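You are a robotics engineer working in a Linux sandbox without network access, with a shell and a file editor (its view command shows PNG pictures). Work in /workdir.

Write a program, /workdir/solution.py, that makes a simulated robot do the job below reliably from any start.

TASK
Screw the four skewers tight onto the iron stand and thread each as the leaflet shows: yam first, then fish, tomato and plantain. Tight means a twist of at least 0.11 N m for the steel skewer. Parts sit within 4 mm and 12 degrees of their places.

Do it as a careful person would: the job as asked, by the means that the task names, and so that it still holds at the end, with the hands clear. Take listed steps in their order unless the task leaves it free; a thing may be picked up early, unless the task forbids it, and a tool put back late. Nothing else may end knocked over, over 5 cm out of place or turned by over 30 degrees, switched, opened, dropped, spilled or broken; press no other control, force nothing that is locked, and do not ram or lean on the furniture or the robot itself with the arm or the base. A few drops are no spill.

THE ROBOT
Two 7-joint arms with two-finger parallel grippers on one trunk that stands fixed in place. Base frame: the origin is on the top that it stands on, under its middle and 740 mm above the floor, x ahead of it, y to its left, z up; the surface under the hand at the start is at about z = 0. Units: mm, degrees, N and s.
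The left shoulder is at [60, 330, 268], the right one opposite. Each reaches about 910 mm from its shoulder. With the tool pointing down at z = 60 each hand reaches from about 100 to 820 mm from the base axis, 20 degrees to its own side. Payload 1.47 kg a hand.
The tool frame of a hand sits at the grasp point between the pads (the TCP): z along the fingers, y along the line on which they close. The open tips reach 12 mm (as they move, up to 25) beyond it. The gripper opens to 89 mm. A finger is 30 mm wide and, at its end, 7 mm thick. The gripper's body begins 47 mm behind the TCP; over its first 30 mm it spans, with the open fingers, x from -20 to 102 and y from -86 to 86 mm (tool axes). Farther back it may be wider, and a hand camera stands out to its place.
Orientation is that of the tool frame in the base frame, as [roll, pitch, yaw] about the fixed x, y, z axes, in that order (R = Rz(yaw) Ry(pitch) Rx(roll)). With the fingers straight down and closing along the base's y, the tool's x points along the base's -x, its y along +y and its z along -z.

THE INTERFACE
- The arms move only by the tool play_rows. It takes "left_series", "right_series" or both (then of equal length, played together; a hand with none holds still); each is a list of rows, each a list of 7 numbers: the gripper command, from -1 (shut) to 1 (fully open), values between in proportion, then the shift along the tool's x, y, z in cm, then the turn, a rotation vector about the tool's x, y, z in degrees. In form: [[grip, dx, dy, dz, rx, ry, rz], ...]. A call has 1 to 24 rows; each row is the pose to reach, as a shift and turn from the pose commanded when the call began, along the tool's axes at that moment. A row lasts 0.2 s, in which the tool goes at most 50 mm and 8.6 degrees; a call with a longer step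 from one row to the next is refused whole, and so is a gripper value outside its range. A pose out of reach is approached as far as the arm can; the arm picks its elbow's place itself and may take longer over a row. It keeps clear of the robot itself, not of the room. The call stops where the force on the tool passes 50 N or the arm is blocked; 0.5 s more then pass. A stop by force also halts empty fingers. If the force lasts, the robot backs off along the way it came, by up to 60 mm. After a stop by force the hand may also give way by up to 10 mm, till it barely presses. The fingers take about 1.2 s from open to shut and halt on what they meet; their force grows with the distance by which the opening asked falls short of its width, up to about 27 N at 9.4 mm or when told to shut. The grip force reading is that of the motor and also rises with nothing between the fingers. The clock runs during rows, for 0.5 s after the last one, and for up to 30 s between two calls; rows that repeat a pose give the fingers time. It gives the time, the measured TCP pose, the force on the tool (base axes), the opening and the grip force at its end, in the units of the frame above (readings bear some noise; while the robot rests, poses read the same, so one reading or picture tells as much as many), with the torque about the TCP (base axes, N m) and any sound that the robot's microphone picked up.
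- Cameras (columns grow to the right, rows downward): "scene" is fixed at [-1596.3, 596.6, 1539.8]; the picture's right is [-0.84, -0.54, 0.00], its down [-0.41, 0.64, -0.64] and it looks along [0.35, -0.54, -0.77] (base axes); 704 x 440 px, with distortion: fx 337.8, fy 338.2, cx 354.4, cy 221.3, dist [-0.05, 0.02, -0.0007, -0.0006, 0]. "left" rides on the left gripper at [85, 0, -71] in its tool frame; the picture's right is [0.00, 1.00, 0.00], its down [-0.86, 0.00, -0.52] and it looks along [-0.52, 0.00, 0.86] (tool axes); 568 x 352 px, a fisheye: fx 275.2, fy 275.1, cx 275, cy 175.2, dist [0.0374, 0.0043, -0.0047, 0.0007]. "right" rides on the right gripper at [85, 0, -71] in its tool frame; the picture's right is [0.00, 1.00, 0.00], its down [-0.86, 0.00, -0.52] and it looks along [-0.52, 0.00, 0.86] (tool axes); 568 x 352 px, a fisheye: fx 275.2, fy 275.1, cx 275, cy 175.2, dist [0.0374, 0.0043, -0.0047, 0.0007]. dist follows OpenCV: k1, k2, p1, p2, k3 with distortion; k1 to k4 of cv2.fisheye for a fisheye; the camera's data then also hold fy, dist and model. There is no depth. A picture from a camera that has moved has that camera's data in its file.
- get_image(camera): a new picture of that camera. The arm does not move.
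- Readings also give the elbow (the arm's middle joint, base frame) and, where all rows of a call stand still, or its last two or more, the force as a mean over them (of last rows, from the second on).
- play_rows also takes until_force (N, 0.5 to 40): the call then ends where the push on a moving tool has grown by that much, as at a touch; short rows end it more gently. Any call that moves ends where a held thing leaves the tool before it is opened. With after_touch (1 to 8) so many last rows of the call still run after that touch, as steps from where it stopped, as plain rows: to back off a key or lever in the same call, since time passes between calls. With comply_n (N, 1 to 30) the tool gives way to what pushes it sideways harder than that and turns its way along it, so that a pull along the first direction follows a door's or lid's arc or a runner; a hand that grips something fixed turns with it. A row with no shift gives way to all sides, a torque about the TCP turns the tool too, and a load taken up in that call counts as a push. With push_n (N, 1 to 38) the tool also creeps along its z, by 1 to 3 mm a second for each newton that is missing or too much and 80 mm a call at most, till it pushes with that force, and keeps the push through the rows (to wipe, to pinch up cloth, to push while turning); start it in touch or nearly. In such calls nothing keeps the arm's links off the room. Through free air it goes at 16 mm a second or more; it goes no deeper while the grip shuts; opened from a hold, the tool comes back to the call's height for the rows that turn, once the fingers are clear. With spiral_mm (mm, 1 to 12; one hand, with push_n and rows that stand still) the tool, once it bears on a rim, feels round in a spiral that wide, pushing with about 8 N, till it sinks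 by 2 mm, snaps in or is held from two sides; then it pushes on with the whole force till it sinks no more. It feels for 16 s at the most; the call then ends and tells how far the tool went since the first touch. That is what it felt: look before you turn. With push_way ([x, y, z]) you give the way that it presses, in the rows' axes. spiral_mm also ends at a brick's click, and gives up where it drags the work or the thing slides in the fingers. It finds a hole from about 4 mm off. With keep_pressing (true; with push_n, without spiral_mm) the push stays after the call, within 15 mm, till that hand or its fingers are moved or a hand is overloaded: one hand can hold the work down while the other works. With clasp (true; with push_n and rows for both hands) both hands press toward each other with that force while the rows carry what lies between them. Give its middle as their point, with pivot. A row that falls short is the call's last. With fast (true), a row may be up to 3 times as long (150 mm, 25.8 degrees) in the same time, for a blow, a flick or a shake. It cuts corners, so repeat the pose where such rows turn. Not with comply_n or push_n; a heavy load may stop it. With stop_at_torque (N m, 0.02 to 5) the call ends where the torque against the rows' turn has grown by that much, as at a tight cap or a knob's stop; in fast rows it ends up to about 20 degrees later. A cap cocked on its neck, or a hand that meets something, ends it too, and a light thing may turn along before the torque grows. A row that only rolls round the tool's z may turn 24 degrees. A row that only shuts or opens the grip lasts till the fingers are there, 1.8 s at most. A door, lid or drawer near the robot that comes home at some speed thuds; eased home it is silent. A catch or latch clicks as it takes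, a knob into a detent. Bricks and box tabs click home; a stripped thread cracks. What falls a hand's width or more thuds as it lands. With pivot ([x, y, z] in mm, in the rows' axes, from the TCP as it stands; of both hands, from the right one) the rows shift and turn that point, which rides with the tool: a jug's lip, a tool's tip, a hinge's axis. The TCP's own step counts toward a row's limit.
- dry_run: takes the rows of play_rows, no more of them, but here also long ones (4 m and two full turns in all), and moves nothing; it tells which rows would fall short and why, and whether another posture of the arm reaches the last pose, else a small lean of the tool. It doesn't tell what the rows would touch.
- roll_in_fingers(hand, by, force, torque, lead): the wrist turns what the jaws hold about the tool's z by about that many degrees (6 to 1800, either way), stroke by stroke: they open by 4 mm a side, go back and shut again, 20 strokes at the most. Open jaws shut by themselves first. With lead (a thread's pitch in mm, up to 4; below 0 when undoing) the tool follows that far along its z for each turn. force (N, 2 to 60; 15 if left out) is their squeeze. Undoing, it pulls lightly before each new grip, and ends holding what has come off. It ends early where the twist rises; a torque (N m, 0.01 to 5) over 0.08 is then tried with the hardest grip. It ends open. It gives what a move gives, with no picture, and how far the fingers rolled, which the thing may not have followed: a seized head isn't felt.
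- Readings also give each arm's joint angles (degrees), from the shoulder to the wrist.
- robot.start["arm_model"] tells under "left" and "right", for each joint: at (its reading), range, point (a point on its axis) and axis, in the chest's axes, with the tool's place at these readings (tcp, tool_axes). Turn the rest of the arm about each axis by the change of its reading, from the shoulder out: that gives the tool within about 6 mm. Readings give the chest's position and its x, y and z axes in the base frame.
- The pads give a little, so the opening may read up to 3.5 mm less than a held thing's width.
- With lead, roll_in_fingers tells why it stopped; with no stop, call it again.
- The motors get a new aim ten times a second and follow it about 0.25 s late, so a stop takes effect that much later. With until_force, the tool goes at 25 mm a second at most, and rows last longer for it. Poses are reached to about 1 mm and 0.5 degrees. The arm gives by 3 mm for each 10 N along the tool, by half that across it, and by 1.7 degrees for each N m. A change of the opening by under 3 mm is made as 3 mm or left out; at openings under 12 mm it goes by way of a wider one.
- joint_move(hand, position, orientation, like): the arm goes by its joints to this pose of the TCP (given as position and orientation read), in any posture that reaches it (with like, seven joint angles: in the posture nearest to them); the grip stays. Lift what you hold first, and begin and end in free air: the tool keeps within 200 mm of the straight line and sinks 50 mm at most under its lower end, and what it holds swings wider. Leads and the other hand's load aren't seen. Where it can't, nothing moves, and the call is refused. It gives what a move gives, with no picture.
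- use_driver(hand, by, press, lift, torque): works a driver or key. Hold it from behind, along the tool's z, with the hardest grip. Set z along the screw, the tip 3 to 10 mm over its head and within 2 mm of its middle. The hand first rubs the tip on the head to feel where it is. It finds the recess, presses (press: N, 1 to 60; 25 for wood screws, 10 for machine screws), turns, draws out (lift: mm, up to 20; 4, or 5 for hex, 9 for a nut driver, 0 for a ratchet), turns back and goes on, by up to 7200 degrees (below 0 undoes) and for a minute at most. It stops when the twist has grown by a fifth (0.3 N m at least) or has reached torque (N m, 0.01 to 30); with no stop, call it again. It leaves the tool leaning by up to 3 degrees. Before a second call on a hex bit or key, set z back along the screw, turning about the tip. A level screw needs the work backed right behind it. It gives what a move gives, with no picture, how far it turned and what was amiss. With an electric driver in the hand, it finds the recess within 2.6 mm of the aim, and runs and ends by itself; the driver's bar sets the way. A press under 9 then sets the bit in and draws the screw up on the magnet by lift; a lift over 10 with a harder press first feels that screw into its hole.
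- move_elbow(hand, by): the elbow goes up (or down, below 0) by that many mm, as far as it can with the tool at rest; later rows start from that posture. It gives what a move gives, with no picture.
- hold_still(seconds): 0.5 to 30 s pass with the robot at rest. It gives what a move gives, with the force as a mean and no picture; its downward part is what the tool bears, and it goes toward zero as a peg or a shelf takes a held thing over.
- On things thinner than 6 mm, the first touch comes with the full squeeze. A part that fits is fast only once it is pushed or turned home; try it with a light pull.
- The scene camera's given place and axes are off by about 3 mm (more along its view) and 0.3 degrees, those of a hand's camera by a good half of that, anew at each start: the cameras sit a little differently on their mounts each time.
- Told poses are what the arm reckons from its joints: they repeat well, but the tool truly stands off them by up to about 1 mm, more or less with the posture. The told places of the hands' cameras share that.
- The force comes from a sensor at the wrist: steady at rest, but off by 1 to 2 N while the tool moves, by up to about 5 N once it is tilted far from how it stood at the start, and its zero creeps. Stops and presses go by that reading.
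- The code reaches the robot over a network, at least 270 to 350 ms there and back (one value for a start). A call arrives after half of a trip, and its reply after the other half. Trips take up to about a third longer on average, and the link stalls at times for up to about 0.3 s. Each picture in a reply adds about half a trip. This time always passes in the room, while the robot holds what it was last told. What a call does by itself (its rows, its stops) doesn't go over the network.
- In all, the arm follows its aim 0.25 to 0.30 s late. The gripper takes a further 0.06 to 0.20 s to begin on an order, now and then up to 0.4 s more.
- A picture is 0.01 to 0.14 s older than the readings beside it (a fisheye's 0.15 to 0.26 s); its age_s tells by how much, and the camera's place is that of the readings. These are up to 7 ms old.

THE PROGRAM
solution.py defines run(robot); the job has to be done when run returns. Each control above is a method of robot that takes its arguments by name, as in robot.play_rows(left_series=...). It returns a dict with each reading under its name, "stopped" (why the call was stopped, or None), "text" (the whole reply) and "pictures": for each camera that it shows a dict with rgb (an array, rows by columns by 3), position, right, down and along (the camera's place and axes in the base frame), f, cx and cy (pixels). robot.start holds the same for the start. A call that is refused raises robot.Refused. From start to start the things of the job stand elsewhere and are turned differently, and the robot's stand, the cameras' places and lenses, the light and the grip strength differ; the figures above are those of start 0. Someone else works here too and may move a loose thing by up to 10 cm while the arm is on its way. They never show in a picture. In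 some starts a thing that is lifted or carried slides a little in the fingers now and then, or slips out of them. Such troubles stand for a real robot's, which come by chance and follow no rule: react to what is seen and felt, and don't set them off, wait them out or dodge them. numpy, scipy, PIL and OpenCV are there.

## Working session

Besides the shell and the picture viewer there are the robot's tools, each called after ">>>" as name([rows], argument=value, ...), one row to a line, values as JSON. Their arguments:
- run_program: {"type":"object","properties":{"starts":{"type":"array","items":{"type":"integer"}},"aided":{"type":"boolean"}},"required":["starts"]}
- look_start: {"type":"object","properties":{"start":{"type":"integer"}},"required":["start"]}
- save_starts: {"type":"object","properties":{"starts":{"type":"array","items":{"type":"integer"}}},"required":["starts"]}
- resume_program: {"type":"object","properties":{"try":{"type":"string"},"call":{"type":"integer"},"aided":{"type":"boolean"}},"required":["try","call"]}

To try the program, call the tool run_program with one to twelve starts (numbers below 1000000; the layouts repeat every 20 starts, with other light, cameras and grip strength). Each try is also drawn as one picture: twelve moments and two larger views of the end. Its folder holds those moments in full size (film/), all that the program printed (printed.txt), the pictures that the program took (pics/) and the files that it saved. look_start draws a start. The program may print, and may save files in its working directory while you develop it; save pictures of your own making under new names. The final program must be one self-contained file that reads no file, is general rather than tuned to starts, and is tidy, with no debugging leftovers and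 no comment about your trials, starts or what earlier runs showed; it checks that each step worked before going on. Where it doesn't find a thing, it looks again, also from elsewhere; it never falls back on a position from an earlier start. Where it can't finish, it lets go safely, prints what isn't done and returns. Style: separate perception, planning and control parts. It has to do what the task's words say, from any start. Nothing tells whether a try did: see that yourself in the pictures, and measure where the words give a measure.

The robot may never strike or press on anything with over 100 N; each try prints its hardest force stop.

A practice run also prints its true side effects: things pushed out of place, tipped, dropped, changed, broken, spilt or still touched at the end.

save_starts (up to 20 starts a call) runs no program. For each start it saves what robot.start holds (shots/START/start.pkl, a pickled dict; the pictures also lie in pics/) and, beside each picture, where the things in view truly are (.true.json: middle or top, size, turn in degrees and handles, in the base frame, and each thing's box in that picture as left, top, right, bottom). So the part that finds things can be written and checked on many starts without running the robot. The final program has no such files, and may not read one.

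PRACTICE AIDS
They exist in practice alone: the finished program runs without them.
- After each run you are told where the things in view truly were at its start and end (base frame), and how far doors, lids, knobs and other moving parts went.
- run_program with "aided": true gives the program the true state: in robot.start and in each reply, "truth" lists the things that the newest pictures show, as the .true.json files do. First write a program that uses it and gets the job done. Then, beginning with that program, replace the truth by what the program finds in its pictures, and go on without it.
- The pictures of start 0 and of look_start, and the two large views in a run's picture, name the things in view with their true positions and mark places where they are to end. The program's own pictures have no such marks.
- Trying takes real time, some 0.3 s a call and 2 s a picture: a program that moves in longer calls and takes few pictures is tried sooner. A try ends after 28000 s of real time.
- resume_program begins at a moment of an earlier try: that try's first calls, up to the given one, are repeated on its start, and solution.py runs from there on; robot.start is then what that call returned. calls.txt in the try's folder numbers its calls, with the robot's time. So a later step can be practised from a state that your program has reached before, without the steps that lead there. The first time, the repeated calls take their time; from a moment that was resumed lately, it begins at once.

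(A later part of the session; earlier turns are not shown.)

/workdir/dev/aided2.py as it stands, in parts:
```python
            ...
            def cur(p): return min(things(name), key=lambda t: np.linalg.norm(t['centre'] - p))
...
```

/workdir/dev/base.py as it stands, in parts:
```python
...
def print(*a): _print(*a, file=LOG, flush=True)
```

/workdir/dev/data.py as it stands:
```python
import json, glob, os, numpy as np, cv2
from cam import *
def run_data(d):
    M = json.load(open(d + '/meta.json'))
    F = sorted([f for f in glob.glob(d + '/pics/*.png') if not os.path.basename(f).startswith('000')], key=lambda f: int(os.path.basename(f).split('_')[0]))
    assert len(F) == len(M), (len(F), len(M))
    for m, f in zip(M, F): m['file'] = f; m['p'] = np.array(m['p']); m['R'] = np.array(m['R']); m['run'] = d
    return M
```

>>> run_program(starts=[200,201,202,203,204,205,206,207,208,210,212,213], aided=true)

```text
start 200: the program ran to its end; ended at 456 s after 235 calls; force stops 2, the hardest at 50 N; side effects: none; picture: runs/014_start200/film.png
truly, at the start (base frame, mm): iron skewer stand middle [247.0, -154.0, 13.0], turned -84.0 degrees; yam chunk middle [209.0, 202.0, 15.0], turned -90.0 degrees; fish chunk middle [198.0, -312.0, 15.0], turned -90.0 degrees; cherry tomato middle [198.0, -378.0, 17.0], turned -90.0 degrees; plantain chunk middle [273.0, 202.0, 14.0], turned -90.0 degrees; yam chunk middle [209.0, 144.0, 15.0], turned -90.0 degrees; fish chunk middle [256.0, -312.0, 15.0], turned -90.0 degrees; cherry tomato middle [256.0, -378.0, 17.0], turned -90.0 degrees; plantain chunk middle [273.0, 144.0, 14.0], turned -90.0 degrees; yam chunk middle [209.0, 86.0, 15.0], turned -90.0 degrees; fish chunk middle [314.0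, -312.0, 15.0], turned -90.0 degrees; cherry tomato middle [314.0, -378.0, 17.0], turned -90.0 degrees; plantain chunk middle [273.0, 86.0, 14.0], turned -90.0 degrees; yam chunk middle [209.0, 28.0, 15.0], turned -90.0 degrees; fish chunk middle [372.0, -312.0, 15.0], turned -90.0 degrees; cherry tomato middle [372.0, -378.0, 17.0], turned -90.0 degrees
truly, at the end (base frame, mm): iron skewer stand middle [247.0, -154.0, 13.0], turned -84.0 degrees; yam chunk middle [209.0, 202.0, 15.0], turned -90.0 degrees; fish chunk middle [198.0, -312.0, 15.0], turned -90.0 degrees; cherry tomato middle [198.0, -378.0, 17.0], turned -90.0 degrees; plantain chunk middle [273.0, 203.0, 14.0], turned -84.0 degrees; yam chunk middle [209.0, 144.0, 15.0], turned -90.0 degrees; fish chunk middle [256.0, -312.0, 15.0], turned -90.0 degrees; cherry tomato middle [256.0, -378.0, 17.0], turned -90.0 degrees; plantain chunk middle [273.0, 144.0, 14.0], turned -90.0 degrees; yam chunk middle [242.0, 66.0, 15.0], turned -91.0 degrees; fish chunk middle [314.0, -312.0, 15.0], turned -90.0 degrees; cherry tomato middle [314.0, -378.0, 17.0], turned -90.0 degrees; plantain chunk middle [271.0, 86.0, 14.0], turned -90.0 degrees; yam chunk middle [209.0, 28.0, 15.0], turned -90.0 degrees; fish chunk middle [373.0, -312.0, 15.0], turned -90.0 degrees; cherry tomato middle [372.0, -378.0, 17.0], turned -90.0 degrees

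start 201: the program ran to its end; ended at 489 s after 280 calls; force stops 1, the hardest at 50 N; side effects: none; picture: runs/014_start201/film.png
truly, at the start (base frame, mm): iron skewer stand middle [351.0, -168.0, 13.0], turned -90.0 degrees; yam chunk middle [259.0, 152.0, 15.0], turned -90.0 degrees; fish chunk middle [248.0, -362.0, 15.0], turned -90.0 degrees; cherry tomato middle [248.0, -428.0, 17.0], turned -90.0 degrees; plantain chunk middle [323.0, 152.0, 14.0], turned -90.0 degrees; yam chunk middle [259.0, 94.0, 15.0], turned -90.0 degrees; fish chunk middle [306.0, -362.0, 15.0], turned -90.0 degrees; cherry tomato middle [306.0, -428.0, 17.0], turned -90.0 degrees; plantain chunk middle [323.0, 94.0, 14.0], turned -90.0 degrees; yam chunk middle [259.0, 36.0, 15.0], turned -90.0 degrees; fish chunk middle [364.0, -362.0, 15.0], turned -90.0 degrees; cherry tomato middle [364.0, -428.0, 17.0], turned -90.0 degrees; plantain chunk middle [323.0, 36.0, 14.0], turned -90.0 degrees; yam chunk middle [259.0, -22.0, 15.0], turned -90.0 degrees; fish chunk middle [422.0, -362.0, 15.0], turned -90.0 degrees; cherry tomato middle [422.0, -428.0, 17.0], turned -90.0 degrees
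truly, at the end (base frame, mm): iron skewer stand middle [351.0, -168.0, 13.0], turned -90.0 degrees; yam chunk middle [259.0, 152.0, 15.0], turned -90.0 degrees; fish chunk middle [248.0, -362.0, 15.0], turned -90.0 degrees; cherry tomato middle [248.0, -428.0, 17.0], turned -90.0 degrees; plantain chunk middle [336.0, 146.0, 14.0], turned -88.0 degrees; yam chunk middle [262.0, 96.0, 15.0], turned -89.0 degrees; fish chunk middle [305.0, -362.0, 15.0], turned -90.0 degrees; cherry tomato middle [305.0, -428.0, 17.0], turned -90.0 degrees; plantain chunk middle [301.0, 73.0, 14.0], turned -93.0 degrees; yam chunk middle [259.0, 36.0, 15.0], turned -90.0 degrees; fish chunk middle [363.0, -362.0, 15.0], turned -90.0 degrees; cherry tomato middle [364.0, -428.0, 17.0], turned -90.0 degrees; plantain chunk middle [323.0, 37.0, 14.0], turned -90.0 degrees; yam chunk middle [259.0, -22.0, 15.0], turned -90.0 degrees; fish chunk middle [421.0, -362.0, 15.0], turned -90.0 degrees; cherry tomato middle [422.0, -428.0, 17.0], turned -90.0 degrees

start 202: the program ran to its end; ended at 506 s after 271 calls; force stops 0; side effects: none; picture: runs/014_start202/film.png
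truly, at the start (base frame, mm): iron skewer stand middle [306.0, -188.0, 13.0], turned -87.0 degrees; yam chunk middle [259.0, 152.0, 15.0], turned -90.0 degrees; fish chunk middle [246.0, -359.0, 15.0], turned -86.0 degrees; cherry tomato middle [251.0, -425.0, 17.0], turned -86.0 degrees; plantain chunk middle [323.0, 152.0, 14.0], turned -90.0 degrees; yam chunk middle [259.0, 94.0, 15.0], turned -90.0 degrees; fish chunk middle [304.0, -355.0, 15.0], turned -86.0 degrees; cherry tomato middle [309.0, -421.0, 17.0], turned -86.0 degrees; plantain chunk middle [323.0, 94.0, 14.0], turned -90.0 degrees; yam chunk middle [259.0, 36.0, 15.0], turned -90.0 degrees; fish chunk middle [362.0, -351.0, 15.0], turned -86.0 degrees; cherry tomato middle [367.0, -416.0, 17.0], turned -86.0 degrees; plantain chunk middle [341.0, 34.0, 14.0], turned 171.0 degrees; yam chunk middle [259.0, -22.0, 15.0], turned -90.0 degrees; fish chunk middle [420.0, -346.0, 15.0], turned -86.0 degrees; cherry tomato middle [425.0, -412.0, 17.0], turned -86.0 degrees
truly, at the end (base frame, mm): iron skewer stand middle [306.0, -188.0, 13.0], turned -88.0 degrees; yam chunk middle [251.0, 157.0, 15.0], turned -91.0 degrees; fish chunk middle [246.0, -359.0, 15.0], turned -86.0 degrees; cherry tomato middle [251.0, -425.0, 17.0], turned -86.0 degrees; plantain chunk middle [341.0, 151.0, 14.0], turned -87.0 degrees; yam chunk middle [250.0, 98.0, 15.0], turned -91.0 degrees; fish chunk middle [303.0, -355.0, 15.0], turned -86.0 degrees; cherry tomato middle [308.0, -422.0, 17.0], turned -86.0 degrees; plantain chunk middle [340.0, 90.0, 14.0], turned -88.0 degrees; yam chunk middle [249.0, 40.0, 15.0], turned -91.0 degrees; fish chunk middle [361.0, -350.0, 15.0], turned -86.0 degrees; cherry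 tomato middle [366.0, -416.0, 17.0], turned -81.0 degrees; plantain chunk middle [367.0, 22.0, 14.0], turned 169.0 degrees; yam chunk middle [249.0, -17.0, 15.0], turned -91.0 degrees; fish chunk middle [419.0, -346.0, 15.0], turned -86.0 degrees; cherry tomato middle [424.0, -412.0, 17.0], turned -85.0 degrees

start 203: the program ran to its end; ended at 428 s after 252 calls; force stops 0; side effects: none; picture: runs/014_start203/film.png
truly, at the start (base frame, mm): iron skewer stand middle [302.0, -120.0, 13.0], turned -91.0 degrees; yam chunk middle [259.0, 202.0, 15.0], turned -90.0 degrees; fish chunk middle [252.0, -303.0, 15.0], turned -98.0 degrees; cherry tomato middle [243.0, -368.0, 17.0], turned -98.0 degrees; plantain chunk middle [323.0, 202.0, 14.0], turned -90.0 degrees; yam chunk middle [259.0, 144.0, 15.0], turned -90.0 degrees; fish chunk middle [310.0, -311.0, 15.0], turned -98.0 degrees; cherry tomato middle [300.0, -376.0, 17.0], turned -98.0 degrees; plantain chunk middle [323.0, 144.0, 14.0], turned -90.0 degrees; yam chunk middle [259.0, 86.0, 15.0], turned -90.0 degrees; fish chunk middle [367.0, -319.0, 15.0], turned -98.0 degrees; cherry tomato middle [358.0, -384.0, 17.0], turned -98.0 degrees; plantain chunk middle [323.0, 86.0, 14.0], turned -90.0 degrees; yam chunk middle [259.0, 28.0, 15.0], turned -90.0 degrees; fish chunk middle [424.0, -327.0, 15.0], turned -98.0 degrees; cherry tomato middle [415.0, -392.0, 17.0], turned -98.0 degrees
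truly, at the end (base frame, mm): iron skewer stand middle [301.0, -120.0, 13.0], turned -91.0 degrees; yam chunk middle [257.0, 203.0, 15.0], turned -90.0 degrees; fish chunk middle [252.0, -303.0, 15.0], turned -98.0 degrees; cherry tomato middle [243.0, -368.0, 17.0], turned -98.0 degrees; plantain chunk middle [346.0, 183.0, 14.0], turned -92.0 degrees; yam chunk middle [258.0, 145.0, 15.0], turned -90.0 degrees; fish chunk middle [310.0, -311.0, 15.0], turned -98.0 degrees; cherry tomato middle [300.0, -376.0, 17.0], turned -100.0 degrees; plantain chunk middle [321.0, 144.0, 14.0], turned -90.0 degrees; yam chunk middle [258.0, 86.0, 15.0], turned -90.0 degrees; fish chunk middle [367.0, -319.0, 15.0], turned -98.0 degrees; cherry tomato middle [358.0, -384.0, 17.0], turned -99.0 degrees; plantain chunk middle [323.0, 86.0, 14.0], turned -90.0 degrees; yam chunk middle [257.0, 28.0, 15.0], turned -90.0 degrees; fish chunk middle [424.0, -326.0, 15.0], turned -98.0 degrees; cherry tomato middle [415.0, -392.0, 17.0], turned -99.0 degrees

start 204: the program ran to its end; ended at 497 s after 279 calls; force stops 0; side effects: none; picture: runs/014_start204/film.png
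truly, at the start (base frame, mm): iron skewer stand middle [306.0, -184.0, 13.0], turned -97.0 degrees; yam chunk middle [259.0, 152.0, 15.0], turned -90.0 degrees; fish chunk middle [248.0, -362.0, 15.0], turned -90.0 degrees; cherry tomato middle [248.0, -428.0, 17.0], turned -90.0 degrees; plantain chunk middle [323.0, 152.0, 14.0], turned -90.0 degrees; yam chunk middle [259.0, 94.0, 15.0], turned -90.0 degrees; fish chunk middle [306.0, -362.0, 15.0], turned -90.0 degrees; cherry tomato middle [306.0, -428.0, 17.0], turned -90.0 degrees; plantain chunk middle [337.0, 97.0, 14.0], turned -18.0 degrees; yam chunk middle [259.0, 36.0, 15.0], turned -90.0 degrees; fish chunk middle [364.0, -362.0, 15.0], turned -90.0 degrees; cherry tomato middle [364.0, -428.0, 17.0], turned -90.0 degrees; plantain chunk middle [323.0, 36.0, 14.0], turned -90.0 degrees; yam chunk middle [259.0, -22.0, 15.0], turned -90.0 degrees; fish chunk middle [422.0, -362.0, 15.0], turned -90.0 degrees; cherry tomato middle [422.0, -428.0, 17.0], turned -90.0 degrees
truly, at the end (base frame, mm): iron skewer stand middle [306.0, -184.0, 13.0], turned -97.0 degrees; yam chunk middle [256.0, 153.0, 15.0], turned -90.0 degrees; fish chunk middle [248.0, -362.0, 15.0], turned -90.0 degrees; cherry tomato middle [248.0, -428.0, 17.0], turned -90.0 degrees; plantain chunk middle [332.0, 147.0, 14.0], turned -89.0 degrees; yam chunk middle [257.0, 95.0, 15.0], turned -90.0 degrees; fish chunk middle [306.0, -362.0, 15.0], turned -90.0 degrees; cherry tomato middle [307.0, -427.0, 17.0], turned -90.0 degrees; plantain chunk middle [335.0, 98.0, 14.0], turned -18.0 degrees; yam chunk middle [257.0, 36.0, 15.0], turned -90.0 degrees; fish chunk middle [364.0, -362.0, 15.0], turned -90.0 degrees; cherry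 tomato middle [364.0, -428.0, 17.0], turned -90.0 degrees; plantain chunk middle [321.0, 37.0, 14.0], turned -90.0 degrees; yam chunk middle [257.0, -22.0, 15.0], turned -90.0 degrees; fish chunk middle [423.0, -361.0, 15.0], turned -90.0 degrees; cherry tomato middle [423.0, -428.0, 17.0], turned -90.0 degrees

start 205: the program ran to its end; ended at 530 s after 286 calls; force stops 1, the hardest at 50 N; side effects: none; picture: runs/014_start205/film.png
truly, at the start (base frame, mm): iron skewer stand middle [324.0, -194.0, 13.0], turned -81.0 degrees; yam chunk middle [257.0, 154.0, 15.0], turned -89.0 degrees; fish chunk middle [251.0, -360.0, 15.0], turned -98.0 degrees; cherry tomato middle [242.0, -426.0, 17.0], turned -98.0 degrees; plantain chunk middle [321.0, 155.0, 14.0], turned -89.0 degrees; yam chunk middle [258.0, 96.0, 15.0], turned -89.0 degrees; fish chunk middle [309.0, -368.0, 15.0], turned -98.0 degrees; cherry tomato middle [300.0, -434.0, 17.0], turned -98.0 degrees; plantain chunk middle [322.0, 97.0, 14.0], turned -89.0 degrees; yam chunk middle [260.0, 38.0, 15.0], turned -89.0 degrees; fish chunk middle [366.0, -376.0, 15.0], turned -98.0 degrees; cherry tomato middle [357.0, -442.0, 17.0], turned -98.0 degrees; plantain chunk middle [341.0, 40.0, 14.0], turned 29.0 degrees; yam chunk middle [261.0, -20.0, 15.0], turned -89.0 degrees; fish chunk middle [424.0, -384.0, 15.0], turned -98.0 degrees; cherry tomato middle [415.0, -450.0, 17.0], turned -98.0 degrees
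truly, at the end (base frame, mm): iron skewer stand middle [324.0, -193.0, 13.0], turned -81.0 degrees; yam chunk middle [257.0, 154.0, 15.0], turned -89.0 degrees; fish chunk middle [251.0, -360.0, 15.0], turned -98.0 degrees; cherry tomato middle [242.0, -426.0, 17.0], turned -98.0 degrees; plantain chunk middle [321.0, 157.0, 14.0], turned -88.0 degrees; yam chunk middle [259.0, 96.0, 15.0], turned -89.0 degrees; fish chunk middle [309.0, -368.0, 15.0], turned -98.0 degrees; cherry tomato middle [300.0, -434.0, 17.0], turned -100.0 degrees; plantain chunk middle [330.0, 92.0, 14.0], turned -86.0 degrees; yam chunk middle [259.0, 39.0, 15.0], turned -89.0 degrees; fish chunk middle [366.0, -376.0, 15.0], turned -98.0 degrees; cherry tomato middle [357.0, -442.0, 17.0], turned -98.0 degrees; plantain chunk middle [340.0, 41.0, 14.0], turned 30.0 degrees; yam chunk middle [260.0, -19.0, 15.0], turned -89.0 degrees; fish chunk middle [424.0, -384.0, 15.0], turned -98.0 degrees; cherry tomato middle [415.0, -450.0, 17.0], turned -99.0 degrees

start 206: the program ran to its end; ended at 501 s after 273 calls; force stops 1, the hardest at 50 N; side effects: none; picture: runs/014_start206/film.png
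truly, at the start (base frame, mm): iron skewer stand middle [298.0, -204.0, 13.0], turned -90.0 degrees; yam chunk middle [259.0, 152.0, 15.0], turned -90.0 degrees; fish chunk middle [248.0, -362.0, 15.0], turned -90.0 degrees; cherry tomato middle [248.0, -428.0, 17.0], turned -90.0 degrees; plantain chunk middle [323.0, 152.0, 14.0], turned -90.0 degrees; yam chunk middle [259.0, 94.0, 15.0], turned -90.0 degrees; fish chunk middle [306.0, -362.0, 15.0], turned -90.0 degrees; cherry tomato middle [306.0, -428.0, 17.0], turned -90.0 degrees; plantain chunk middle [323.0, 94.0, 14.0], turned -90.0 degrees; yam chunk middle [259.0, 36.0, 15.0], turned -90.0 degrees; fish chunk middle [364.0, -362.0, 15.0], turned -90.0 degrees; cherry tomato middle [364.0, -428.0, 17.0], turned -90.0 degrees; plantain chunk middle [323.0, 36.0, 14.0], turned -90.0 degrees; yam chunk middle [259.0, -22.0, 15.0], turned -90.0 degrees; fish chunk middle [422.0, -362.0, 15.0], turned -90.0 degrees; cherry tomato middle [422.0, -428.0, 17.0], turned -90.0 degrees
truly, at the end (base frame, mm): iron skewer stand middle [298.0, -204.0, 13.0], turned -90.0 degrees; yam chunk middle [259.0, 152.0, 15.0], turned -90.0 degrees; fish chunk middle [248.0, -362.0, 15.0], turned -90.0 degrees; cherry tomato middle [248.0, -428.0, 17.0], turned -90.0 degrees; plantain chunk middle [333.0, 146.0, 14.0], turned -82.0 degrees; yam chunk middle [259.0, 95.0, 15.0], turned -90.0 degrees; fish chunk middle [307.0, -362.0, 15.0], turned -90.0 degrees; cherry tomato middle [306.0, -429.0, 17.0], turned -90.0 degrees; plantain chunk middle [322.0, 94.0, 14.0], turned -90.0 degrees; yam chunk middle [259.0, 36.0, 15.0], turned -90.0 degrees; fish chunk middle [365.0, -362.0, 15.0], turned -90.0 degrees; cherry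 tomato middle [365.0, -428.0, 17.0], turned -90.0 degrees; plantain chunk middle [323.0, 36.0, 14.0], turned -90.0 degrees; yam chunk middle [259.0, -22.0, 15.0], turned -90.0 degrees; fish chunk middle [422.0, -361.0, 15.0], turned -90.0 degrees; cherry tomato middle [422.0, -428.0, 17.0], turned -90.0 degrees

start 207: the program ran to its end; ended at 461 s after 248 calls; force stops 0; side effects: none; picture: runs/014_start207/film.png
truly, at the start (base frame, mm): iron skewer stand middle [267.0, -183.0, 13.0], turned 77.0 degrees; yam chunk middle [209.0, 152.0, 15.0], turned -90.0 degrees; fish chunk middle [196.0, -357.0, 15.0], turned -91.0 degrees; cherry tomato middle [195.0, -423.0, 17.0], turned -91.0 degrees; plantain chunk middle [273.0, 152.0, 14.0], turned -90.0 degrees; yam chunk middle [209.0, 94.0, 15.0], turned -90.0 degrees; fish chunk middle [254.0, -358.0, 15.0], turned -91.0 degrees; cherry tomato middle [252.0, -424.0, 17.0], turned -91.0 degrees; plantain chunk middle [273.0, 94.0, 14.0], turned -90.0 degrees; yam chunk middle [209.0, 36.0, 15.0], turned -90.0 degrees; fish chunk middle [312.0, -359.0, 15.0], turned -91.0 degrees; cherry tomato middle [310.0, -425.0, 17.0], turned -91.0 degrees; plantain chunk middle [273.0, 36.0, 14.0], turned -90.0 degrees; yam chunk middle [209.0, -22.0, 15.0], turned -90.0 degrees; fish chunk middle [370.0, -360.0, 15.0], turned -91.0 degrees; cherry tomato middle [368.0, -426.0, 17.0], turned -91.0 degrees
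truly, at the end (base frame, mm): iron skewer stand middle [267.0, -183.0, 13.0], turned 76.0 degrees; yam chunk middle [208.0, 152.0, 15.0], turned -90.0 degrees; fish chunk middle [196.0, -357.0, 15.0], turned -91.0 degrees; cherry tomato middle [195.0, -423.0, 17.0], turned -91.0 degrees; plantain chunk middle [292.0, 146.0, 14.0], turned -87.0 degrees; yam chunk middle [208.0, 94.0, 15.0], turned -90.0 degrees; fish chunk middle [254.0, -358.0, 15.0], turned -91.0 degrees; cherry tomato middle [252.0, -424.0, 17.0], turned -91.0 degrees; plantain chunk middle [289.0, 83.0, 14.0], turned -86.0 degrees; yam chunk middle [209.0, 35.0, 15.0], turned -90.0 degrees; fish chunk middle [313.0, -359.0, 15.0], turned -91.0 degrees; cherry tomato middle [310.0, -424.0, 17.0], turned -98.0 degrees; plantain chunk middle [272.0, 37.0, 14.0], turned -90.0 degrees; yam chunk middle [209.0, -22.0, 15.0], turned -90.0 degrees; fish chunk middle [370.0, -360.0, 15.0], turned -91.0 degrees; cherry tomato middle [368.0, -426.0, 17.0], turned -91.0 degrees

start 208: the program ran to its end; ended at 516 s after 290 calls; force stops 1, the hardest at 51 N; side effects: none; picture: runs/014_start208/film.png
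truly, at the start (base frame, mm): iron skewer stand middle [309.0, -191.0, 13.0], turned -96.0 degrees; yam chunk middle [262.0, 157.0, 15.0], turned -94.0 degrees; fish chunk middle [248.0, -362.0, 15.0], turned -90.0 degrees; cherry tomato middle [248.0, -428.0, 17.0], turned -90.0 degrees; plantain chunk middle [326.0, 152.0, 14.0], turned -94.0 degrees; yam chunk middle [258.0, 99.0, 15.0], turned -94.0 degrees; fish chunk middle [306.0, -362.0, 15.0], turned -90.0 degrees; cherry tomato middle [306.0, -428.0, 17.0], turned -90.0 degrees; plantain chunk middle [322.0, 94.0, 14.0], turned -94.0 degrees; yam chunk middle [253.0, 41.0, 15.0], turned -94.0 degrees; fish chunk middle [364.0, -362.0, 15.0], turned -90.0 degrees; cherry tomato middle [364.0, -428.0, 17.0], turned -90.0 degrees; plantain chunk middle [317.0, 37.0, 14.0], turned -94.0 degrees; yam chunk middle [249.0, -16.0, 15.0], turned -94.0 degrees; fish chunk middle [422.0, -362.0, 15.0], turned -90.0 degrees; cherry tomato middle [422.0, -428.0, 17.0], turned -90.0 degrees
truly, at the end (base frame, mm): iron skewer stand middle [309.0, -191.0, 13.0], turned -96.0 degrees; yam chunk middle [262.0, 157.0, 15.0], turned -94.0 degrees; fish chunk middle [248.0, -362.0, 15.0], turned -90.0 degrees; cherry tomato middle [248.0, -428.0, 17.0], turned -90.0 degrees; plantain chunk middle [328.0, 152.0, 14.0], turned -95.0 degrees; yam chunk middle [259.0, 99.0, 15.0], turned -94.0 degrees; fish chunk middle [306.0, -362.0, 15.0], turned -90.0 degrees; cherry tomato middle [307.0, -428.0, 17.0], turned -90.0 degrees; plantain chunk middle [341.0, 90.0, 14.0], turned -96.0 degrees; yam chunk middle [253.0, 42.0, 15.0], turned -94.0 degrees; fish chunk middle [364.0, -362.0, 15.0], turned -90.0 degrees; cherry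 tomato middle [364.0, -428.0, 17.0], turned -90.0 degrees; plantain chunk middle [317.0, 37.0, 14.0], turned -95.0 degrees; yam chunk middle [249.0, -15.0, 15.0], turned -94.0 degrees; fish chunk middle [421.0, -361.0, 15.0], turned -90.0 degrees; cherry tomato middle [422.0, -427.0, 17.0], turned -90.0 degrees

start 210: the program ran to its end; ended at 536 s after 284 calls; force stops 1, the hardest at 50 N; side effects: none; picture: runs/014_start210/film.png
truly, at the start (base frame, mm): iron skewer stand middle [286.0, -173.0, 13.0], turned 93.0 degrees; yam chunk middle [259.0, 152.0, 15.0], turned -90.0 degrees; fish chunk middle [247.0, -366.0, 15.0], turned -93.0 degrees; cherry tomato middle [244.0, -432.0, 17.0], turned -93.0 degrees; plantain chunk middle [323.0, 152.0, 14.0], turned -90.0 degrees; yam chunk middle [259.0, 94.0, 15.0], turned -90.0 degrees; fish chunk middle [305.0, -369.0, 15.0], turned -93.0 degrees; cherry tomato middle [302.0, -435.0, 17.0], turned -93.0 degrees; plantain chunk middle [323.0, 94.0, 14.0], turned -90.0 degrees; yam chunk middle [259.0, 36.0, 15.0], turned -90.0 degrees; fish chunk middle [363.0, -372.0, 15.0], turned -93.0 degrees; cherry tomato middle [360.0, -438.0, 17.0], turned -93.0 degrees; plantain chunk middle [311.0, 23.0, 14.0], turned -68.0 degrees; yam chunk middle [259.0, -22.0, 15.0], turned -90.0 degrees; fish chunk middle [421.0, -375.0, 15.0], turned -93.0 degrees; cherry tomato middle [418.0, -441.0, 17.0], turned -93.0 degrees
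truly, at the end (base frame, mm): iron skewer stand middle [286.0, -173.0, 13.0], turned 93.0 degrees; yam chunk middle [260.0, 152.0, 15.0], turned -90.0 degrees; fish chunk middle [247.0, -366.0, 15.0], turned -93.0 degrees; cherry tomato middle [244.0, -432.0, 17.0], turned -93.0 degrees; plantain chunk middle [323.0, 152.0, 14.0], turned -90.0 degrees; yam chunk middle [260.0, 94.0, 15.0], turned -90.0 degrees; fish chunk middle [304.0, -369.0, 15.0], turned -93.0 degrees; cherry tomato middle [295.0, -432.0, 17.0], turned -100.0 degrees; plantain chunk middle [323.0, 95.0, 14.0], turned -88.0 degrees; yam chunk middle [259.0, 37.0, 15.0], turned -91.0 degrees; fish chunk middle [362.0, -372.0, 15.0], turned -93.0 degrees; cherry tomato middle [360.0, -438.0, 17.0], turned -94.0 degrees; plantain chunk middle [312.0, 23.0, 14.0], turned -68.0 degrees; yam chunk middle [260.0, -22.0, 15.0], turned -90.0 degrees; fish chunk middle [420.0, -375.0, 15.0], turned -93.0 degrees; cherry tomato middle [417.0, -441.0, 17.0], turned -94.0 degrees

start 212: the program ran to its end; ended at 465 s after 259 calls; force stops 2, the hardest at 50 N; side effects: none; picture: runs/014_start212/film.png
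truly, at the start (base frame, mm): iron skewer stand middle [265.0, -154.0, 13.0], turned -94.0 degrees; yam chunk middle [203.0, 201.0, 15.0], turned -90.0 degrees; fish chunk middle [198.0, -312.0, 15.0], turned -90.0 degrees; cherry tomato middle [198.0, -378.0, 17.0], turned -90.0 degrees; plantain chunk middle [267.0, 201.0, 14.0], turned -90.0 degrees; yam chunk middle [203.0, 143.0, 15.0], turned -90.0 degrees; fish chunk middle [256.0, -312.0, 15.0], turned -90.0 degrees; cherry tomato middle [256.0, -378.0, 17.0], turned -90.0 degrees; plantain chunk middle [267.0, 143.0, 14.0], turned -90.0 degrees; yam chunk middle [202.0, 85.0, 15.0], turned -90.0 degrees; fish chunk middle [314.0, -312.0, 15.0], turned -90.0 degrees; cherry tomato middle [314.0, -378.0, 17.0], turned -90.0 degrees; plantain chunk middle [266.0, 85.0, 14.0], turned -90.0 degrees; yam chunk middle [202.0, 27.0, 15.0], turned -90.0 degrees; fish chunk middle [372.0, -312.0, 15.0], turned -90.0 degrees; cherry tomato middle [372.0, -378.0, 17.0], turned -90.0 degrees
truly, at the end (base frame, mm): iron skewer stand middle [265.0, -154.0, 13.0], turned -94.0 degrees; yam chunk middle [203.0, 201.0, 15.0], turned -90.0 degrees; fish chunk middle [198.0, -312.0, 15.0], turned -90.0 degrees; cherry tomato middle [198.0, -378.0, 17.0], turned -90.0 degrees; plantain chunk middle [267.0, 201.0, 14.0], turned -90.0 degrees; yam chunk middle [205.0, 143.0, 15.0], turned -90.0 degrees; fish chunk middle [256.0, -312.0, 15.0], turned -90.0 degrees; cherry tomato middle [256.0, -378.0, 17.0], turned -90.0 degrees; plantain chunk middle [268.0, 143.0, 14.0], turned -90.0 degrees; yam chunk middle [205.0, 85.0, 15.0], turned -90.0 degrees; fish chunk middle [316.0, -312.0, 15.0], turned -90.0 degrees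; cherry tomato middle [316.0, -378.0, 17.0], turned -90.0 degrees; plantain chunk middle [268.0, 85.0, 14.0], turned -90.0 degrees; yam chunk middle [206.0, 27.0, 15.0], turned -90.0 degrees; fish chunk middle [373.0, -312.0, 15.0], turned -90.0 degrees; cherry tomato middle [374.0, -378.0, 17.0], turned -90.0 degrees

start 213: the program ran to its end; ended at 502 s after 273 calls; force stops 1, the hardest at 50 N; side effects: none; picture: runs/014_start213/film.png
truly, at the start (base frame, mm): iron skewer stand middle [363.0, -196.0, 13.0], turned 8.0 degrees; yam chunk middle [260.0, 150.0, 15.0], turned -89.0 degrees; fish chunk middle [251.0, -362.0, 15.0], turned -91.0 degrees; cherry tomato middle [250.0, -428.0, 17.0], turned -91.0 degrees; plantain chunk middle [324.0, 150.0, 14.0], turned -89.0 degrees; yam chunk middle [260.0, 92.0, 15.0], turned -89.0 degrees; fish chunk middle [309.0, -363.0, 15.0], turned -91.0 degrees; cherry tomato middle [308.0, -429.0, 17.0], turned -91.0 degrees; plantain chunk middle [324.0, 92.0, 14.0], turned -89.0 degrees; yam chunk middle [261.0, 34.0, 15.0], turned -89.0 degrees; fish chunk middle [367.0, -364.0, 15.0], turned -91.0 degrees; cherry tomato middle [366.0, -430.0, 17.0], turned -91.0 degrees; plantain chunk middle [325.0, 34.0, 14.0], turned -89.0 degrees; yam chunk middle [262.0, -24.0, 15.0], turned -89.0 degrees; fish chunk middle [425.0, -365.0, 15.0], turned -91.0 degrees; cherry tomato middle [424.0, -431.0, 17.0], turned -91.0 degrees
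truly, at the end (base frame, mm): iron skewer stand middle [363.0, -196.0, 13.0], turned 8.0 degrees; yam chunk middle [260.0, 150.0, 15.0], turned -89.0 degrees; fish chunk middle [251.0, -362.0, 15.0], turned -91.0 degrees; cherry tomato middle [250.0, -428.0, 17.0], turned -91.0 degrees; plantain chunk middle [324.0, 150.0, 14.0], turned -89.0 degrees; yam chunk middle [260.0, 91.0, 15.0], turned -89.0 degrees; fish chunk middle [308.0, -363.0, 15.0], turned -91.0 degrees; cherry tomato middle [307.0, -428.0, 17.0], turned -91.0 degrees; plantain chunk middle [324.0, 93.0, 14.0], turned -88.0 degrees; yam chunk middle [261.0, 34.0, 15.0], turned -89.0 degrees; fish chunk middle [366.0, -364.0, 15.0], turned -91.0 degrees; cherry tomato middle [365.0, -429.0, 17.0], turned -91.0 degrees; plantain chunk middle [324.0, 35.0, 14.0], turned -89.0 degrees; yam chunk middle [262.0, -24.0, 15.0], turned -89.0 degrees; fish chunk middle [424.0, -365.0, 15.0], turned -91.0 degrees; cherry tomato middle [423.0, -432.0, 17.0], turned -91.0 degrees
```

```bash
cd /workdir; ls -la --time-style=full-iso runs/014*/log.txt; grep -h "CARRY\|MOVED\|LOST\|NO \|EXTRA" runs/014*/log.txt | wc -l
```

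```text
-rw-r--r-- 1 agent agent 12799 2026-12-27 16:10:14.837884600 +0000 runs/014_start200/log.txt
-rw-r--r-- 1 agent agent 13836 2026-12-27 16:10:20.599691123 +0000 runs/014_start201/log.txt
-rw-r--r-- 1 agent agent  9571 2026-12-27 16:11:01.958180182 +0000 runs/014_start202/log.txt
-rw-r--r-- 1 agent agent  9040 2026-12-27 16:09:48.361885789 +0000 runs/014_start203/log.txt
-rw-r--r-- 1 agent agent  9315 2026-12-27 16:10:31.381883857 +0000 runs/014_start204/log.txt
-rw-r--r-- 1 agent agent 13954 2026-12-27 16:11:14.126068952 +0000 runs/014_start205/log.txt
-rw-r--r-- 1 agent agent 13614 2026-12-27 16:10:48.971161979 +0000 runs/014_start206/log.txt
-rw-r--r-- 1 agent agent  9241 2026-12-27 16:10:03.531798902 +0000 runs/014_start207/log.txt
-rw-r--r-- 1 agent agent 14979 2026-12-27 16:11:10.700007442 +0000 runs/014_start208/log.txt
-rw-r--r-- 1 agent agent 14896 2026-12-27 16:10:56.221882741 +0000 runs/014_start210/log.txt
-rw-r--r-- 1 agent agent 13558 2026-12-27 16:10:03.434053853 +0000 runs/014_start212/log.txt
-rw-r--r-- 1 agent agent 13278 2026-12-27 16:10:39.279176756 +0000 runs/014_start213/log.txt
787
```

```bash
cd /workdir; grep -h "before roll\|after roll" runs/014*/log.txt | cut -c1-230 | head -12; grep -H "STOPPED" runs/014*/log.txt | grep -v "as much as was asked" | cut -c1-200 | head; grep -h "EXTRA" runs/014*/log.txt | cut -c1-120 | sort | uniq -c | sort -rn | head -5; python3 - <<'E'
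import re,glob
for f in sorted(glob.glob('runs/014*/log.txt')):
    seq=[];cur=None
    for l in open(f):
        if l.startswith('  T '):
            tag=l.split()[1]; ax=float(re.search(r'axis (\S+)',l).group(1)); m=re.search(r'\], (\S+), \d+\)\] (\S+)$',l.strip())
            ys=re.findall(r'\], (\S+), \d+\)',l); st=float(l.split()[-1])
            y='/'.join(str(int((float(a)-st+45)%90-45)) for a in ys[-1:]) 
            if tag=='shut': cur=[]; seq.append(cur)
            cur.append('%d@%s'%(round(ax*100),y))
        if l.startswith('skewer'): g=l.split()[-3]
    print(f[14:17],'grip',g)
    for c in seq[:2]: print('    ',' '.join(c))
E
```

```text
before roll []
after roll [] ['fingers rolled: 90.0', 'strokes: 2']
before roll []
after roll [] ['fingers rolled: 90.0', 'strokes: 2']
before roll []
after roll [] ['fingers rolled: 90.0', 'strokes: 2']
before roll []
after roll [] ['fingers rolled: 90.0', 'strokes: 2']
before roll []
after roll [] ['fingers rolled: 90.0', 'strokes: 2']
before roll []
after roll [] ['fingers rolled: 90.0', 'strokes: 2']
runs/014_start200/log.txt:STOPPED stopped in row 3 (left hand): the held thing left the tool; the commanded pose is now the measured one
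runs/014_start200/log.txt:STOPPED stopped in row 4 (left hand): the force on the tool passed its limit at 50 N (the readings are from after the stop); the commanded pose is now the measured one
runs/014_start200/log.txt:STOPPED stopped in row 4 (left hand): the force on the tool passed its limit at 50 N (the readings are from after the stop); the commanded pose is now the measured one
runs/014_start201/log.txt:STOPPED stopped in row 4 (left hand): the force on the tool passed its limit at 50 N (the readings are from after the stop); the commanded pose is now the measured one
runs/014_start201/log.txt:STOPPED stopped in row 8 (left hand): the held thing left the tool; the commanded pose is now the measured one
runs/014_start202/log.txt:STOPPED stopped in row 4 (left hand): the held thing left the tool; the commanded pose is now the measured one
runs/014_start202/log.txt:STOPPED stopped in row 4 (left hand): the held thing left the tool; the commanded pose is now the measured one
runs/014_start204/log.txt:STOPPED stopped in row 4 (left hand): the held thing left the tool; the commanded pose is now the measured one
runs/014_start204/log.txt:STOPPED stopped in row 1 (right hand): the held thing left the tool; the commanded pose is now the measured one
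runs/014_start205/log.txt:STOPPED stopped in row 4 (left hand): the force on the tool passed its limit at 50 N (the readings are from after the stop); the commanded pose is now the measured one
    433    EXTRA ['stops so far: 1, the hardest at 50 N']
    113    EXTRA ['stops so far: 2, the hardest at 50 N']
     89    EXTRA ['stops so far: 1, the hardest at 51 N']
      1    EXTRA ['heard: thud']
200 grip 26.0
     0@ 6@ 9@ 10@ 9@ 7@ 6@ 10@ 3@ 9@ 12@ 0@
     1@ 14@ 18@ 16@ 22@ 19@ 20@ 21@ 12@ 8@ 2@ -1@
201 grip 20.6
     1@ 6@ 8@ 8@ 11@ 11@ 3@ 8@ 4@ 8@ 14@ -4@
     2@ 18@ 20@ 14@ 19@ 26@ 22@ 22@ 19@ 13@ 13@ 5@
202 grip 26.2
     1@ 5@ 9@ 12@ 6@ 10@ 5@ 7@ 6@ 2@ 8@ -2@
     -4@ 10@ 14@ 12@ 12@ 15@ 15@ 15@ 10@ 6@ 5@ -5@
203 grip 26.9
     -1@ 6@ 6@ 10@ 12@ 5@ 8@ 8@ 4@ 13@ 10@ -4@
     1@ 20@ 18@ 16@ 21@ 25@ 20@ 18@ 11@ 12@ 6@ 2@
204 grip 26.4
     -4@ 3@ 10@ 6@ 9@ 15@ 3@ 6@ 4@ 3@ 9@ -2@
     3@ 14@ 20@ 14@ 29@ 22@ 20@ 24@ 19@ -3@ 1@ -1@
205 grip 26.6
     0@ 6@ 7@ 10@ 4@ 9@ 7@ 2@ 9@ 12@ 16@ -2@
     -3@ 16@ 9@ 13@ 17@ 17@ 19@ 17@ 14@ 6@ 8@ -6@
206 grip 26.1
     -3@ 6@ 8@ 12@ 7@ 16@ 12@ 7@ 10@ 6@ 6@ -3@
     3@ 20@ 22@ 21@ 34@ 28@ 28@ 25@ 12@ 14@ 12@ 1@
207 grip 26.4
     5@ 14@ 18@ 18@ 24@ 24@ 25@ 20@ 20@ 23@ 18@ 11@
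     -3@ 17@ 19@ 40@ 30@ 29@ 26@ 27@ 23@ 21@ 10@ 6@
208 grip 26.4
     2@ 6@ 10@ 13@ 13@ 19@ 19@ 21@ 18@ 21@ 10@ 2@
     -2@ 0@ 15@ 18@ 30@ 29@ 28@ 24@ 33@ 20@ 13@ 4@
210 grip 26.4
     -4@ 4@ 8@ 12@ 13@ 11@ 17@ 16@ 7@ 14@ 5@ -4@
     -4@ 16@ 17@ 30@ 27@ 23@ 22@ 27@ 21@ 18@ 14@ 1@
212 grip 26.0
     -3@ 6@ 11@ 14@ 11@ 12@ 14@ 11@ 8@ 12@ 14@ -2@
     2@ 20@ 20@ 18@ 28@ 25@ 23@ 20@ 18@ 17@ 16@ 3@
213 grip 26.2
     0@ 5@ 7@ 9@ 10@ 6@ 10@ 7@ 5@ 11@ 10@ 0@
     0@ 18@ 17@ 18@ 26@ 24@ 19@ 16@ 14@ 8@ 8@ 0@
```

```bash
cd /workdir/dev; python3 - <<'E'
from data import *
import collections
for d in sorted(glob.glob('../runs/014*')):
    M=run_data(d); out=[]
    for m in M:
        st=[t for t in m['truth'] if 'stand' in t['name']]
        s=[(t['centre'][2],int((t['yaw']-st[0]['yaw']+180)%360-180) if st else t['yaw']) for t in m['truth'] if 'steel' in t['name'] and t['centre'][1]<-40]
        if s: out.append((m['tag'],s))
    print(d[-3:],out)
M=run_data('../runs/014_start203')
for m in M[:8]: print(m['tag'],len(m['truth']),collections.Counter(t['name'].split()[0] for t in m['truth']))
E
grep -B3 -A1 "passed its limit" ../runs/014_start201/log.txt | cut -c1-250;  grep  "  T " ../runs/014_start203/log.txt | head -24| cut -c1-150
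```

```text
200 []
201 []
202 []
203 []
204 []
205 []
206 []
207 []
208 []
210 []
212 []
213 []
skewer_hover 16 Counter({'yam': 4, 'fish': 4, 'cherry': 4, 'plantain': 3, 'iron': 1})
skewer_low 16 Counter({'yam': 4, 'fish': 4, 'cherry': 4, 'plantain': 3, 'iron': 1})
skewer_held 16 Counter({'yam': 4, 'fish': 4, 'cherry': 4, 'plantain': 3, 'iron': 1})
skewer_over 16 Counter({'yam': 4, 'fish': 4, 'cherry': 4, 'plantain': 3, 'iron': 1})
skewer_free 16 Counter({'yam': 4, 'fish': 4, 'cherry': 4, 'plantain': 3, 'iron': 1})
tilt_high 16 Counter({'yam': 4, 'fish': 4, 'cherry': 4, 'plantain': 3, 'iron': 1})
tilt_low 16 Counter({'yam': 4, 'fish': 4, 'cherry': 4, 'plantain': 3, 'iron': 1})
skewer_hover 16 Counter({'yam': 4, 'fish': 4, 'cherry': 4, 'plantain': 3, 'iron': 1})
CARRY yam 3.5 ok [([-0.0, -0.0, 17.0], 0, 4.0), ([-1.0, -0.0, 17.0], 0, 4.3), ([-1.0, -0.0, 17.0], 0, 4.6), ([-1.0, 0.0, 16.0], 0, 4.2), ([-1.0, -0.0, 17.0], 0, 4.2)]
CARRY yam 6 ok [([0.0, 0.0, 16.0], 0, 9.1), ([0.0, -0.0, 16.0], 0, 9.6), ([-0.0, 0.0, 16.0], 0, 9.8), ([-1.0, -0.0, 16.0], 0, 9.5), ([-0.0, -0.0, 16.0], 0, 9.1)]
CARRY yam 2.5 ok [([0.0, 1.0, 16.0], 0, 3.9), ([-0.0, -0.0, 15.0], 0, 4.1), ([-0.0, -0.0, 16.0], 0, 3.7), ([-0.0, 0.0, 16.0], 0, 3.7), ([-1.0, 1.0, 16.0], 0, 3.5)]
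STOPPED stopped in row 4 (left hand): the force on the tool passed its limit at 50 N (the readings are from after the stop); the commanded pose is now the measured one
CARRY plantain 3.5 ok [([-0.0, -0.0, 17.0], 0, 3.8), ([-0.0, 0.0, 17.0], 0, 3.8), ([-0.0, 0.0, 17.0], 0, 4.0), ([-0.0, 0.0, 16.0], 0, 3.8), ([-0.0, 0.0, 21.0], 5, 5.2)]
  T shut phi 96.2 Mz 0.01 axis -0.009 F [2.6 0.2 0.2] M [-0.01 -0.03  0.01] gap 22.0 [] -91.0
  T 93 phi 93.6 Mz 0.09 axis 0.060 F [ 4.1  0.  -0.3] M [-0.05  0.02  0.09] gap 22.0 [] -91.0
  T 90 phi 90.8 Mz 0.09 axis 0.061 F [ 4.  -0.2 -0.3] M [-0.02 -0.01  0.09] gap 22.0 [] -91.0
  T 87 phi 87.4 Mz 0.12 axis 0.098 F [ 3.1  0.  -0.3] M [-0.02 -0.01  0.12] gap 22.0 [] -91.0
  T 84 phi 84.6 Mz 0.14 axis 0.120 F [ 3.   0.6 -0.3] M [-0.03 -0.1   0.14] gap 22.0 [] -91.0
  T 81 phi 81.3 Mz 0.07 axis 0.047 F [3.3 0.8 0. ] M [-0.01 -0.09  0.07] gap 22.0 [] -91.0
  T 78 phi 78.5 Mz 0.11 axis 0.075 F [ 4.5  0.3 -0.3] M [ 0.   -0.21  0.11] gap 21.6 [] -91.0
  T 75 phi 75.4 Mz 0.10 axis 0.078 F [3.5 2.2 0.3] M [-0.01 -0.11  0.1 ] gap 21.6 [] -91.0
  T 72 phi 72.5 Mz 0.07 axis 0.045 F [ 3.8  1.4 -0.1] M [ 0.01 -0.14  0.07] gap 21.6 [] -91.0
  T 69 phi 69.3 Mz 0.15 axis 0.128 F [3.7 1.4 0.3] M [ 0.   -0.12  0.15] gap 21.6 [] -91.0
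  T 66 phi 66.5 Mz 0.13 axis 0.097 F [ 4.7  0.2 -0.5] M [-0.06 -0.05  0.13] gap 21.6 [] -91.0
  T open phi 66.4 Mz -0.04 axis -0.040 F [ 0.1  0.2 -0.1] M [-0.03  0.   -0.04] gap 35.6 [] -91.0
  T shut phi 96.3 Mz 0.03 axis 0.012 F [ 2.4 -0.1  0.2] M [ 0.04 -0.03  0.03] gap 21.6 [] -91.0
  T 93 phi 93.7 Mz 0.22 axis 0.200 F [2.6 0.3 0.1] M [ 0.   -0.06  0.22] gap 21.6 [] -91.0
  T 90 phi 90.6 Mz 0.21 axis 0.185 F [ 3.3  0.1 -0.1] M [-0.01 -0.04  0.21] gap 21.6 [] -91.0
  T 87 phi 87.6 Mz 0.18 axis 0.156 F [3.3 0.1 0. ] M [-0.01  0.    0.18] gap 21.6 [] -91.0
  T 84 phi 84.6 Mz 0.23 axis 0.207 F [ 3.1 -0.2 -0.1] M [ 0.   -0.01  0.23] gap 21.6 [] -91.0
  T 81 phi 81.7 Mz 0.27 axis 0.248 F [ 3.  -0.3  0. ] M [-0.06 -0.03  0.27] gap 21.6 [] -91.0
  T 78 phi 78.6 Mz 0.23 axis 0.199 F [ 4.1 -2.6  0. ] M [-0.03 -0.03  0.23] gap 21.6 [] -91.0
  T 75 phi 75.5 Mz 0.20 axis 0.178 F [ 3.  -2.1 -0.2] M [-0.06 -0.04  0.2 ] gap 22.0 [] -91.0
  T 72 phi 72.4 Mz 0.13 axis 0.110 F [ 2.5 -2.  -0.2] M [-0.04 -0.04  0.13] gap 22.0 [] -91.0
  T 69 phi 69.2 Mz 0.14 axis 0.118 F [ 2.6 -1.8  0.1] M [-0.04 -0.07  0.14] gap 22.0 [] -91.0
  T 66 phi 66.3 Mz 0.06 axis 0.057 F [1.  1.  0.2] M [ 0.01 -0.03  0.06] gap 22.0 [] -91.0
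  T open phi 66.2 Mz 0.02 axis 0.023 F [-0.3  0.3 -0.1] M [-0.03 -0.02  0.02] gap 36.1 [] -91.0
```

```bash
cd /workdir; python3 - <<'E'
import re,glob,ast,numpy as np
for f in sorted(glob.glob('runs/014*/log.txt')):
    o=[];L=open(f).read().split('\n');n=0
    for i,l in enumerate(L):
        if l.startswith('CARRY'):
            n+=1
            w=l.split(' ',4); d=ast.literal_eval(w[4]); p0=np.array(d[0][0])
            ch=[(k,(np.array(x[0])-p0).astype(int).tolist(),x[1]) for k,x in enumerate(d) if np.abs(np.array(x[0])-p0).max()>1.5 or x[1]>3]
            if ch: o.append('%s/%s F%.0f %s %s'%(w[1][:4],w[2],d[0][2],w[3],ch[0] if ch[0][1:]==ch[-1][1:] else (ch[0],ch[-1])))
        if l.startswith(('MOVED','LOST','NO ')): o.append(l[:110])
        if l.startswith('  gap'): o.append(l.strip())
    print(f[14:17],n); [print('    ',x) for x in o if not x.endswith('4.8 []')]
E
```

```text
200 10
     gap 4.9 []
     gap 4.9 []
     MOVED yam [209.  86.   0.] {'name': 'yam chunk', 'centre': [233.0, 68.0, 15.0], 'size': [31.0, 31.0, 22.0], 'y
     yam/6 F6 lost (1, [1, -1, 73], 0)
     plan/3.5 F7 ok (4, [0, 0, 3], 3)
     plan/2.5 F0 lost (1, [0, 1, 145], 0)
201 13
     plan/3.5 F4 ok (4, [0, 0, 4], 5)
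     plan/6 F0 lost (1, [0, 0, 146], 0)
202 13
     plan/2.5 F4 lost (4, [5, -27, 19], 0)
     plan/3.5 F5 lost (4, [8, -25, 19], 0)
203 13
     NO INSERT
     yam/6 F0 lost (1, [1, 1, 144], 0)
     MOVED plantain [322. 203.   0.] {'name': 'plantain chunk', 'centre': [346.0, 183.0, 14.0], 'size': [33.0, 33.0
     plan/2.5 F1 lost (1, [0, 1, 147], 0)
204 13
     gap 4.7 []
     gap 4.7 []
     plan/2.5 F4 ok (4, [6, -13, 18], 0)
205 13
     gap 4.7 []
     gap 4.7 []
     plan/2.5 F3 ok (4, [-1, 0, 11], 1)
206 13
     plan/2.5 F3 ok (4, [6, -10, 19], 0)
     plan/3.5 F7 ok (4, [0, 0, 3], 2)
207 11
     plan/2.5 F3 lost (4, [6, -20, 19], 0)
     plan/3.5 F5 lost (4, [18, -21, 18], 0)
208 13
     plan/6 F13 ok (4, [-1, 0, 1], 7)
     plan/2.5 F4 lost (4, [5, -20, 20], 0)
     fish/3.5 F7 ok ((2, [0, 0, 2], 0), (4, [0, -1, 5], 1))
210 13
     plan/2.5 F0 lost (1, [0, -4, 106], 0)
     plan/3.5 F8 ok (4, [-1, 0, 10], 1)
     toma/2.5 F1 lost (1, [3, -7, 165], 0)
     toma/6 F12 ok (2, [0, 0, 2], 0)
212 10
     gap 4.9 []
     gap 4.9 []
     yam/3.5 F5 ok (3, [1, 2, 0], 0)
     yam/2.5 F3 ok (1, [0, 2, -1], 0)
     plan/3.5 F0 lost (1, [0, -4, 107], 0)
213 13
     gap 4.7 []
     gap 4.7 []
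     plan/2.5 F4 ok (4, [0, 0, 8], 6)
```

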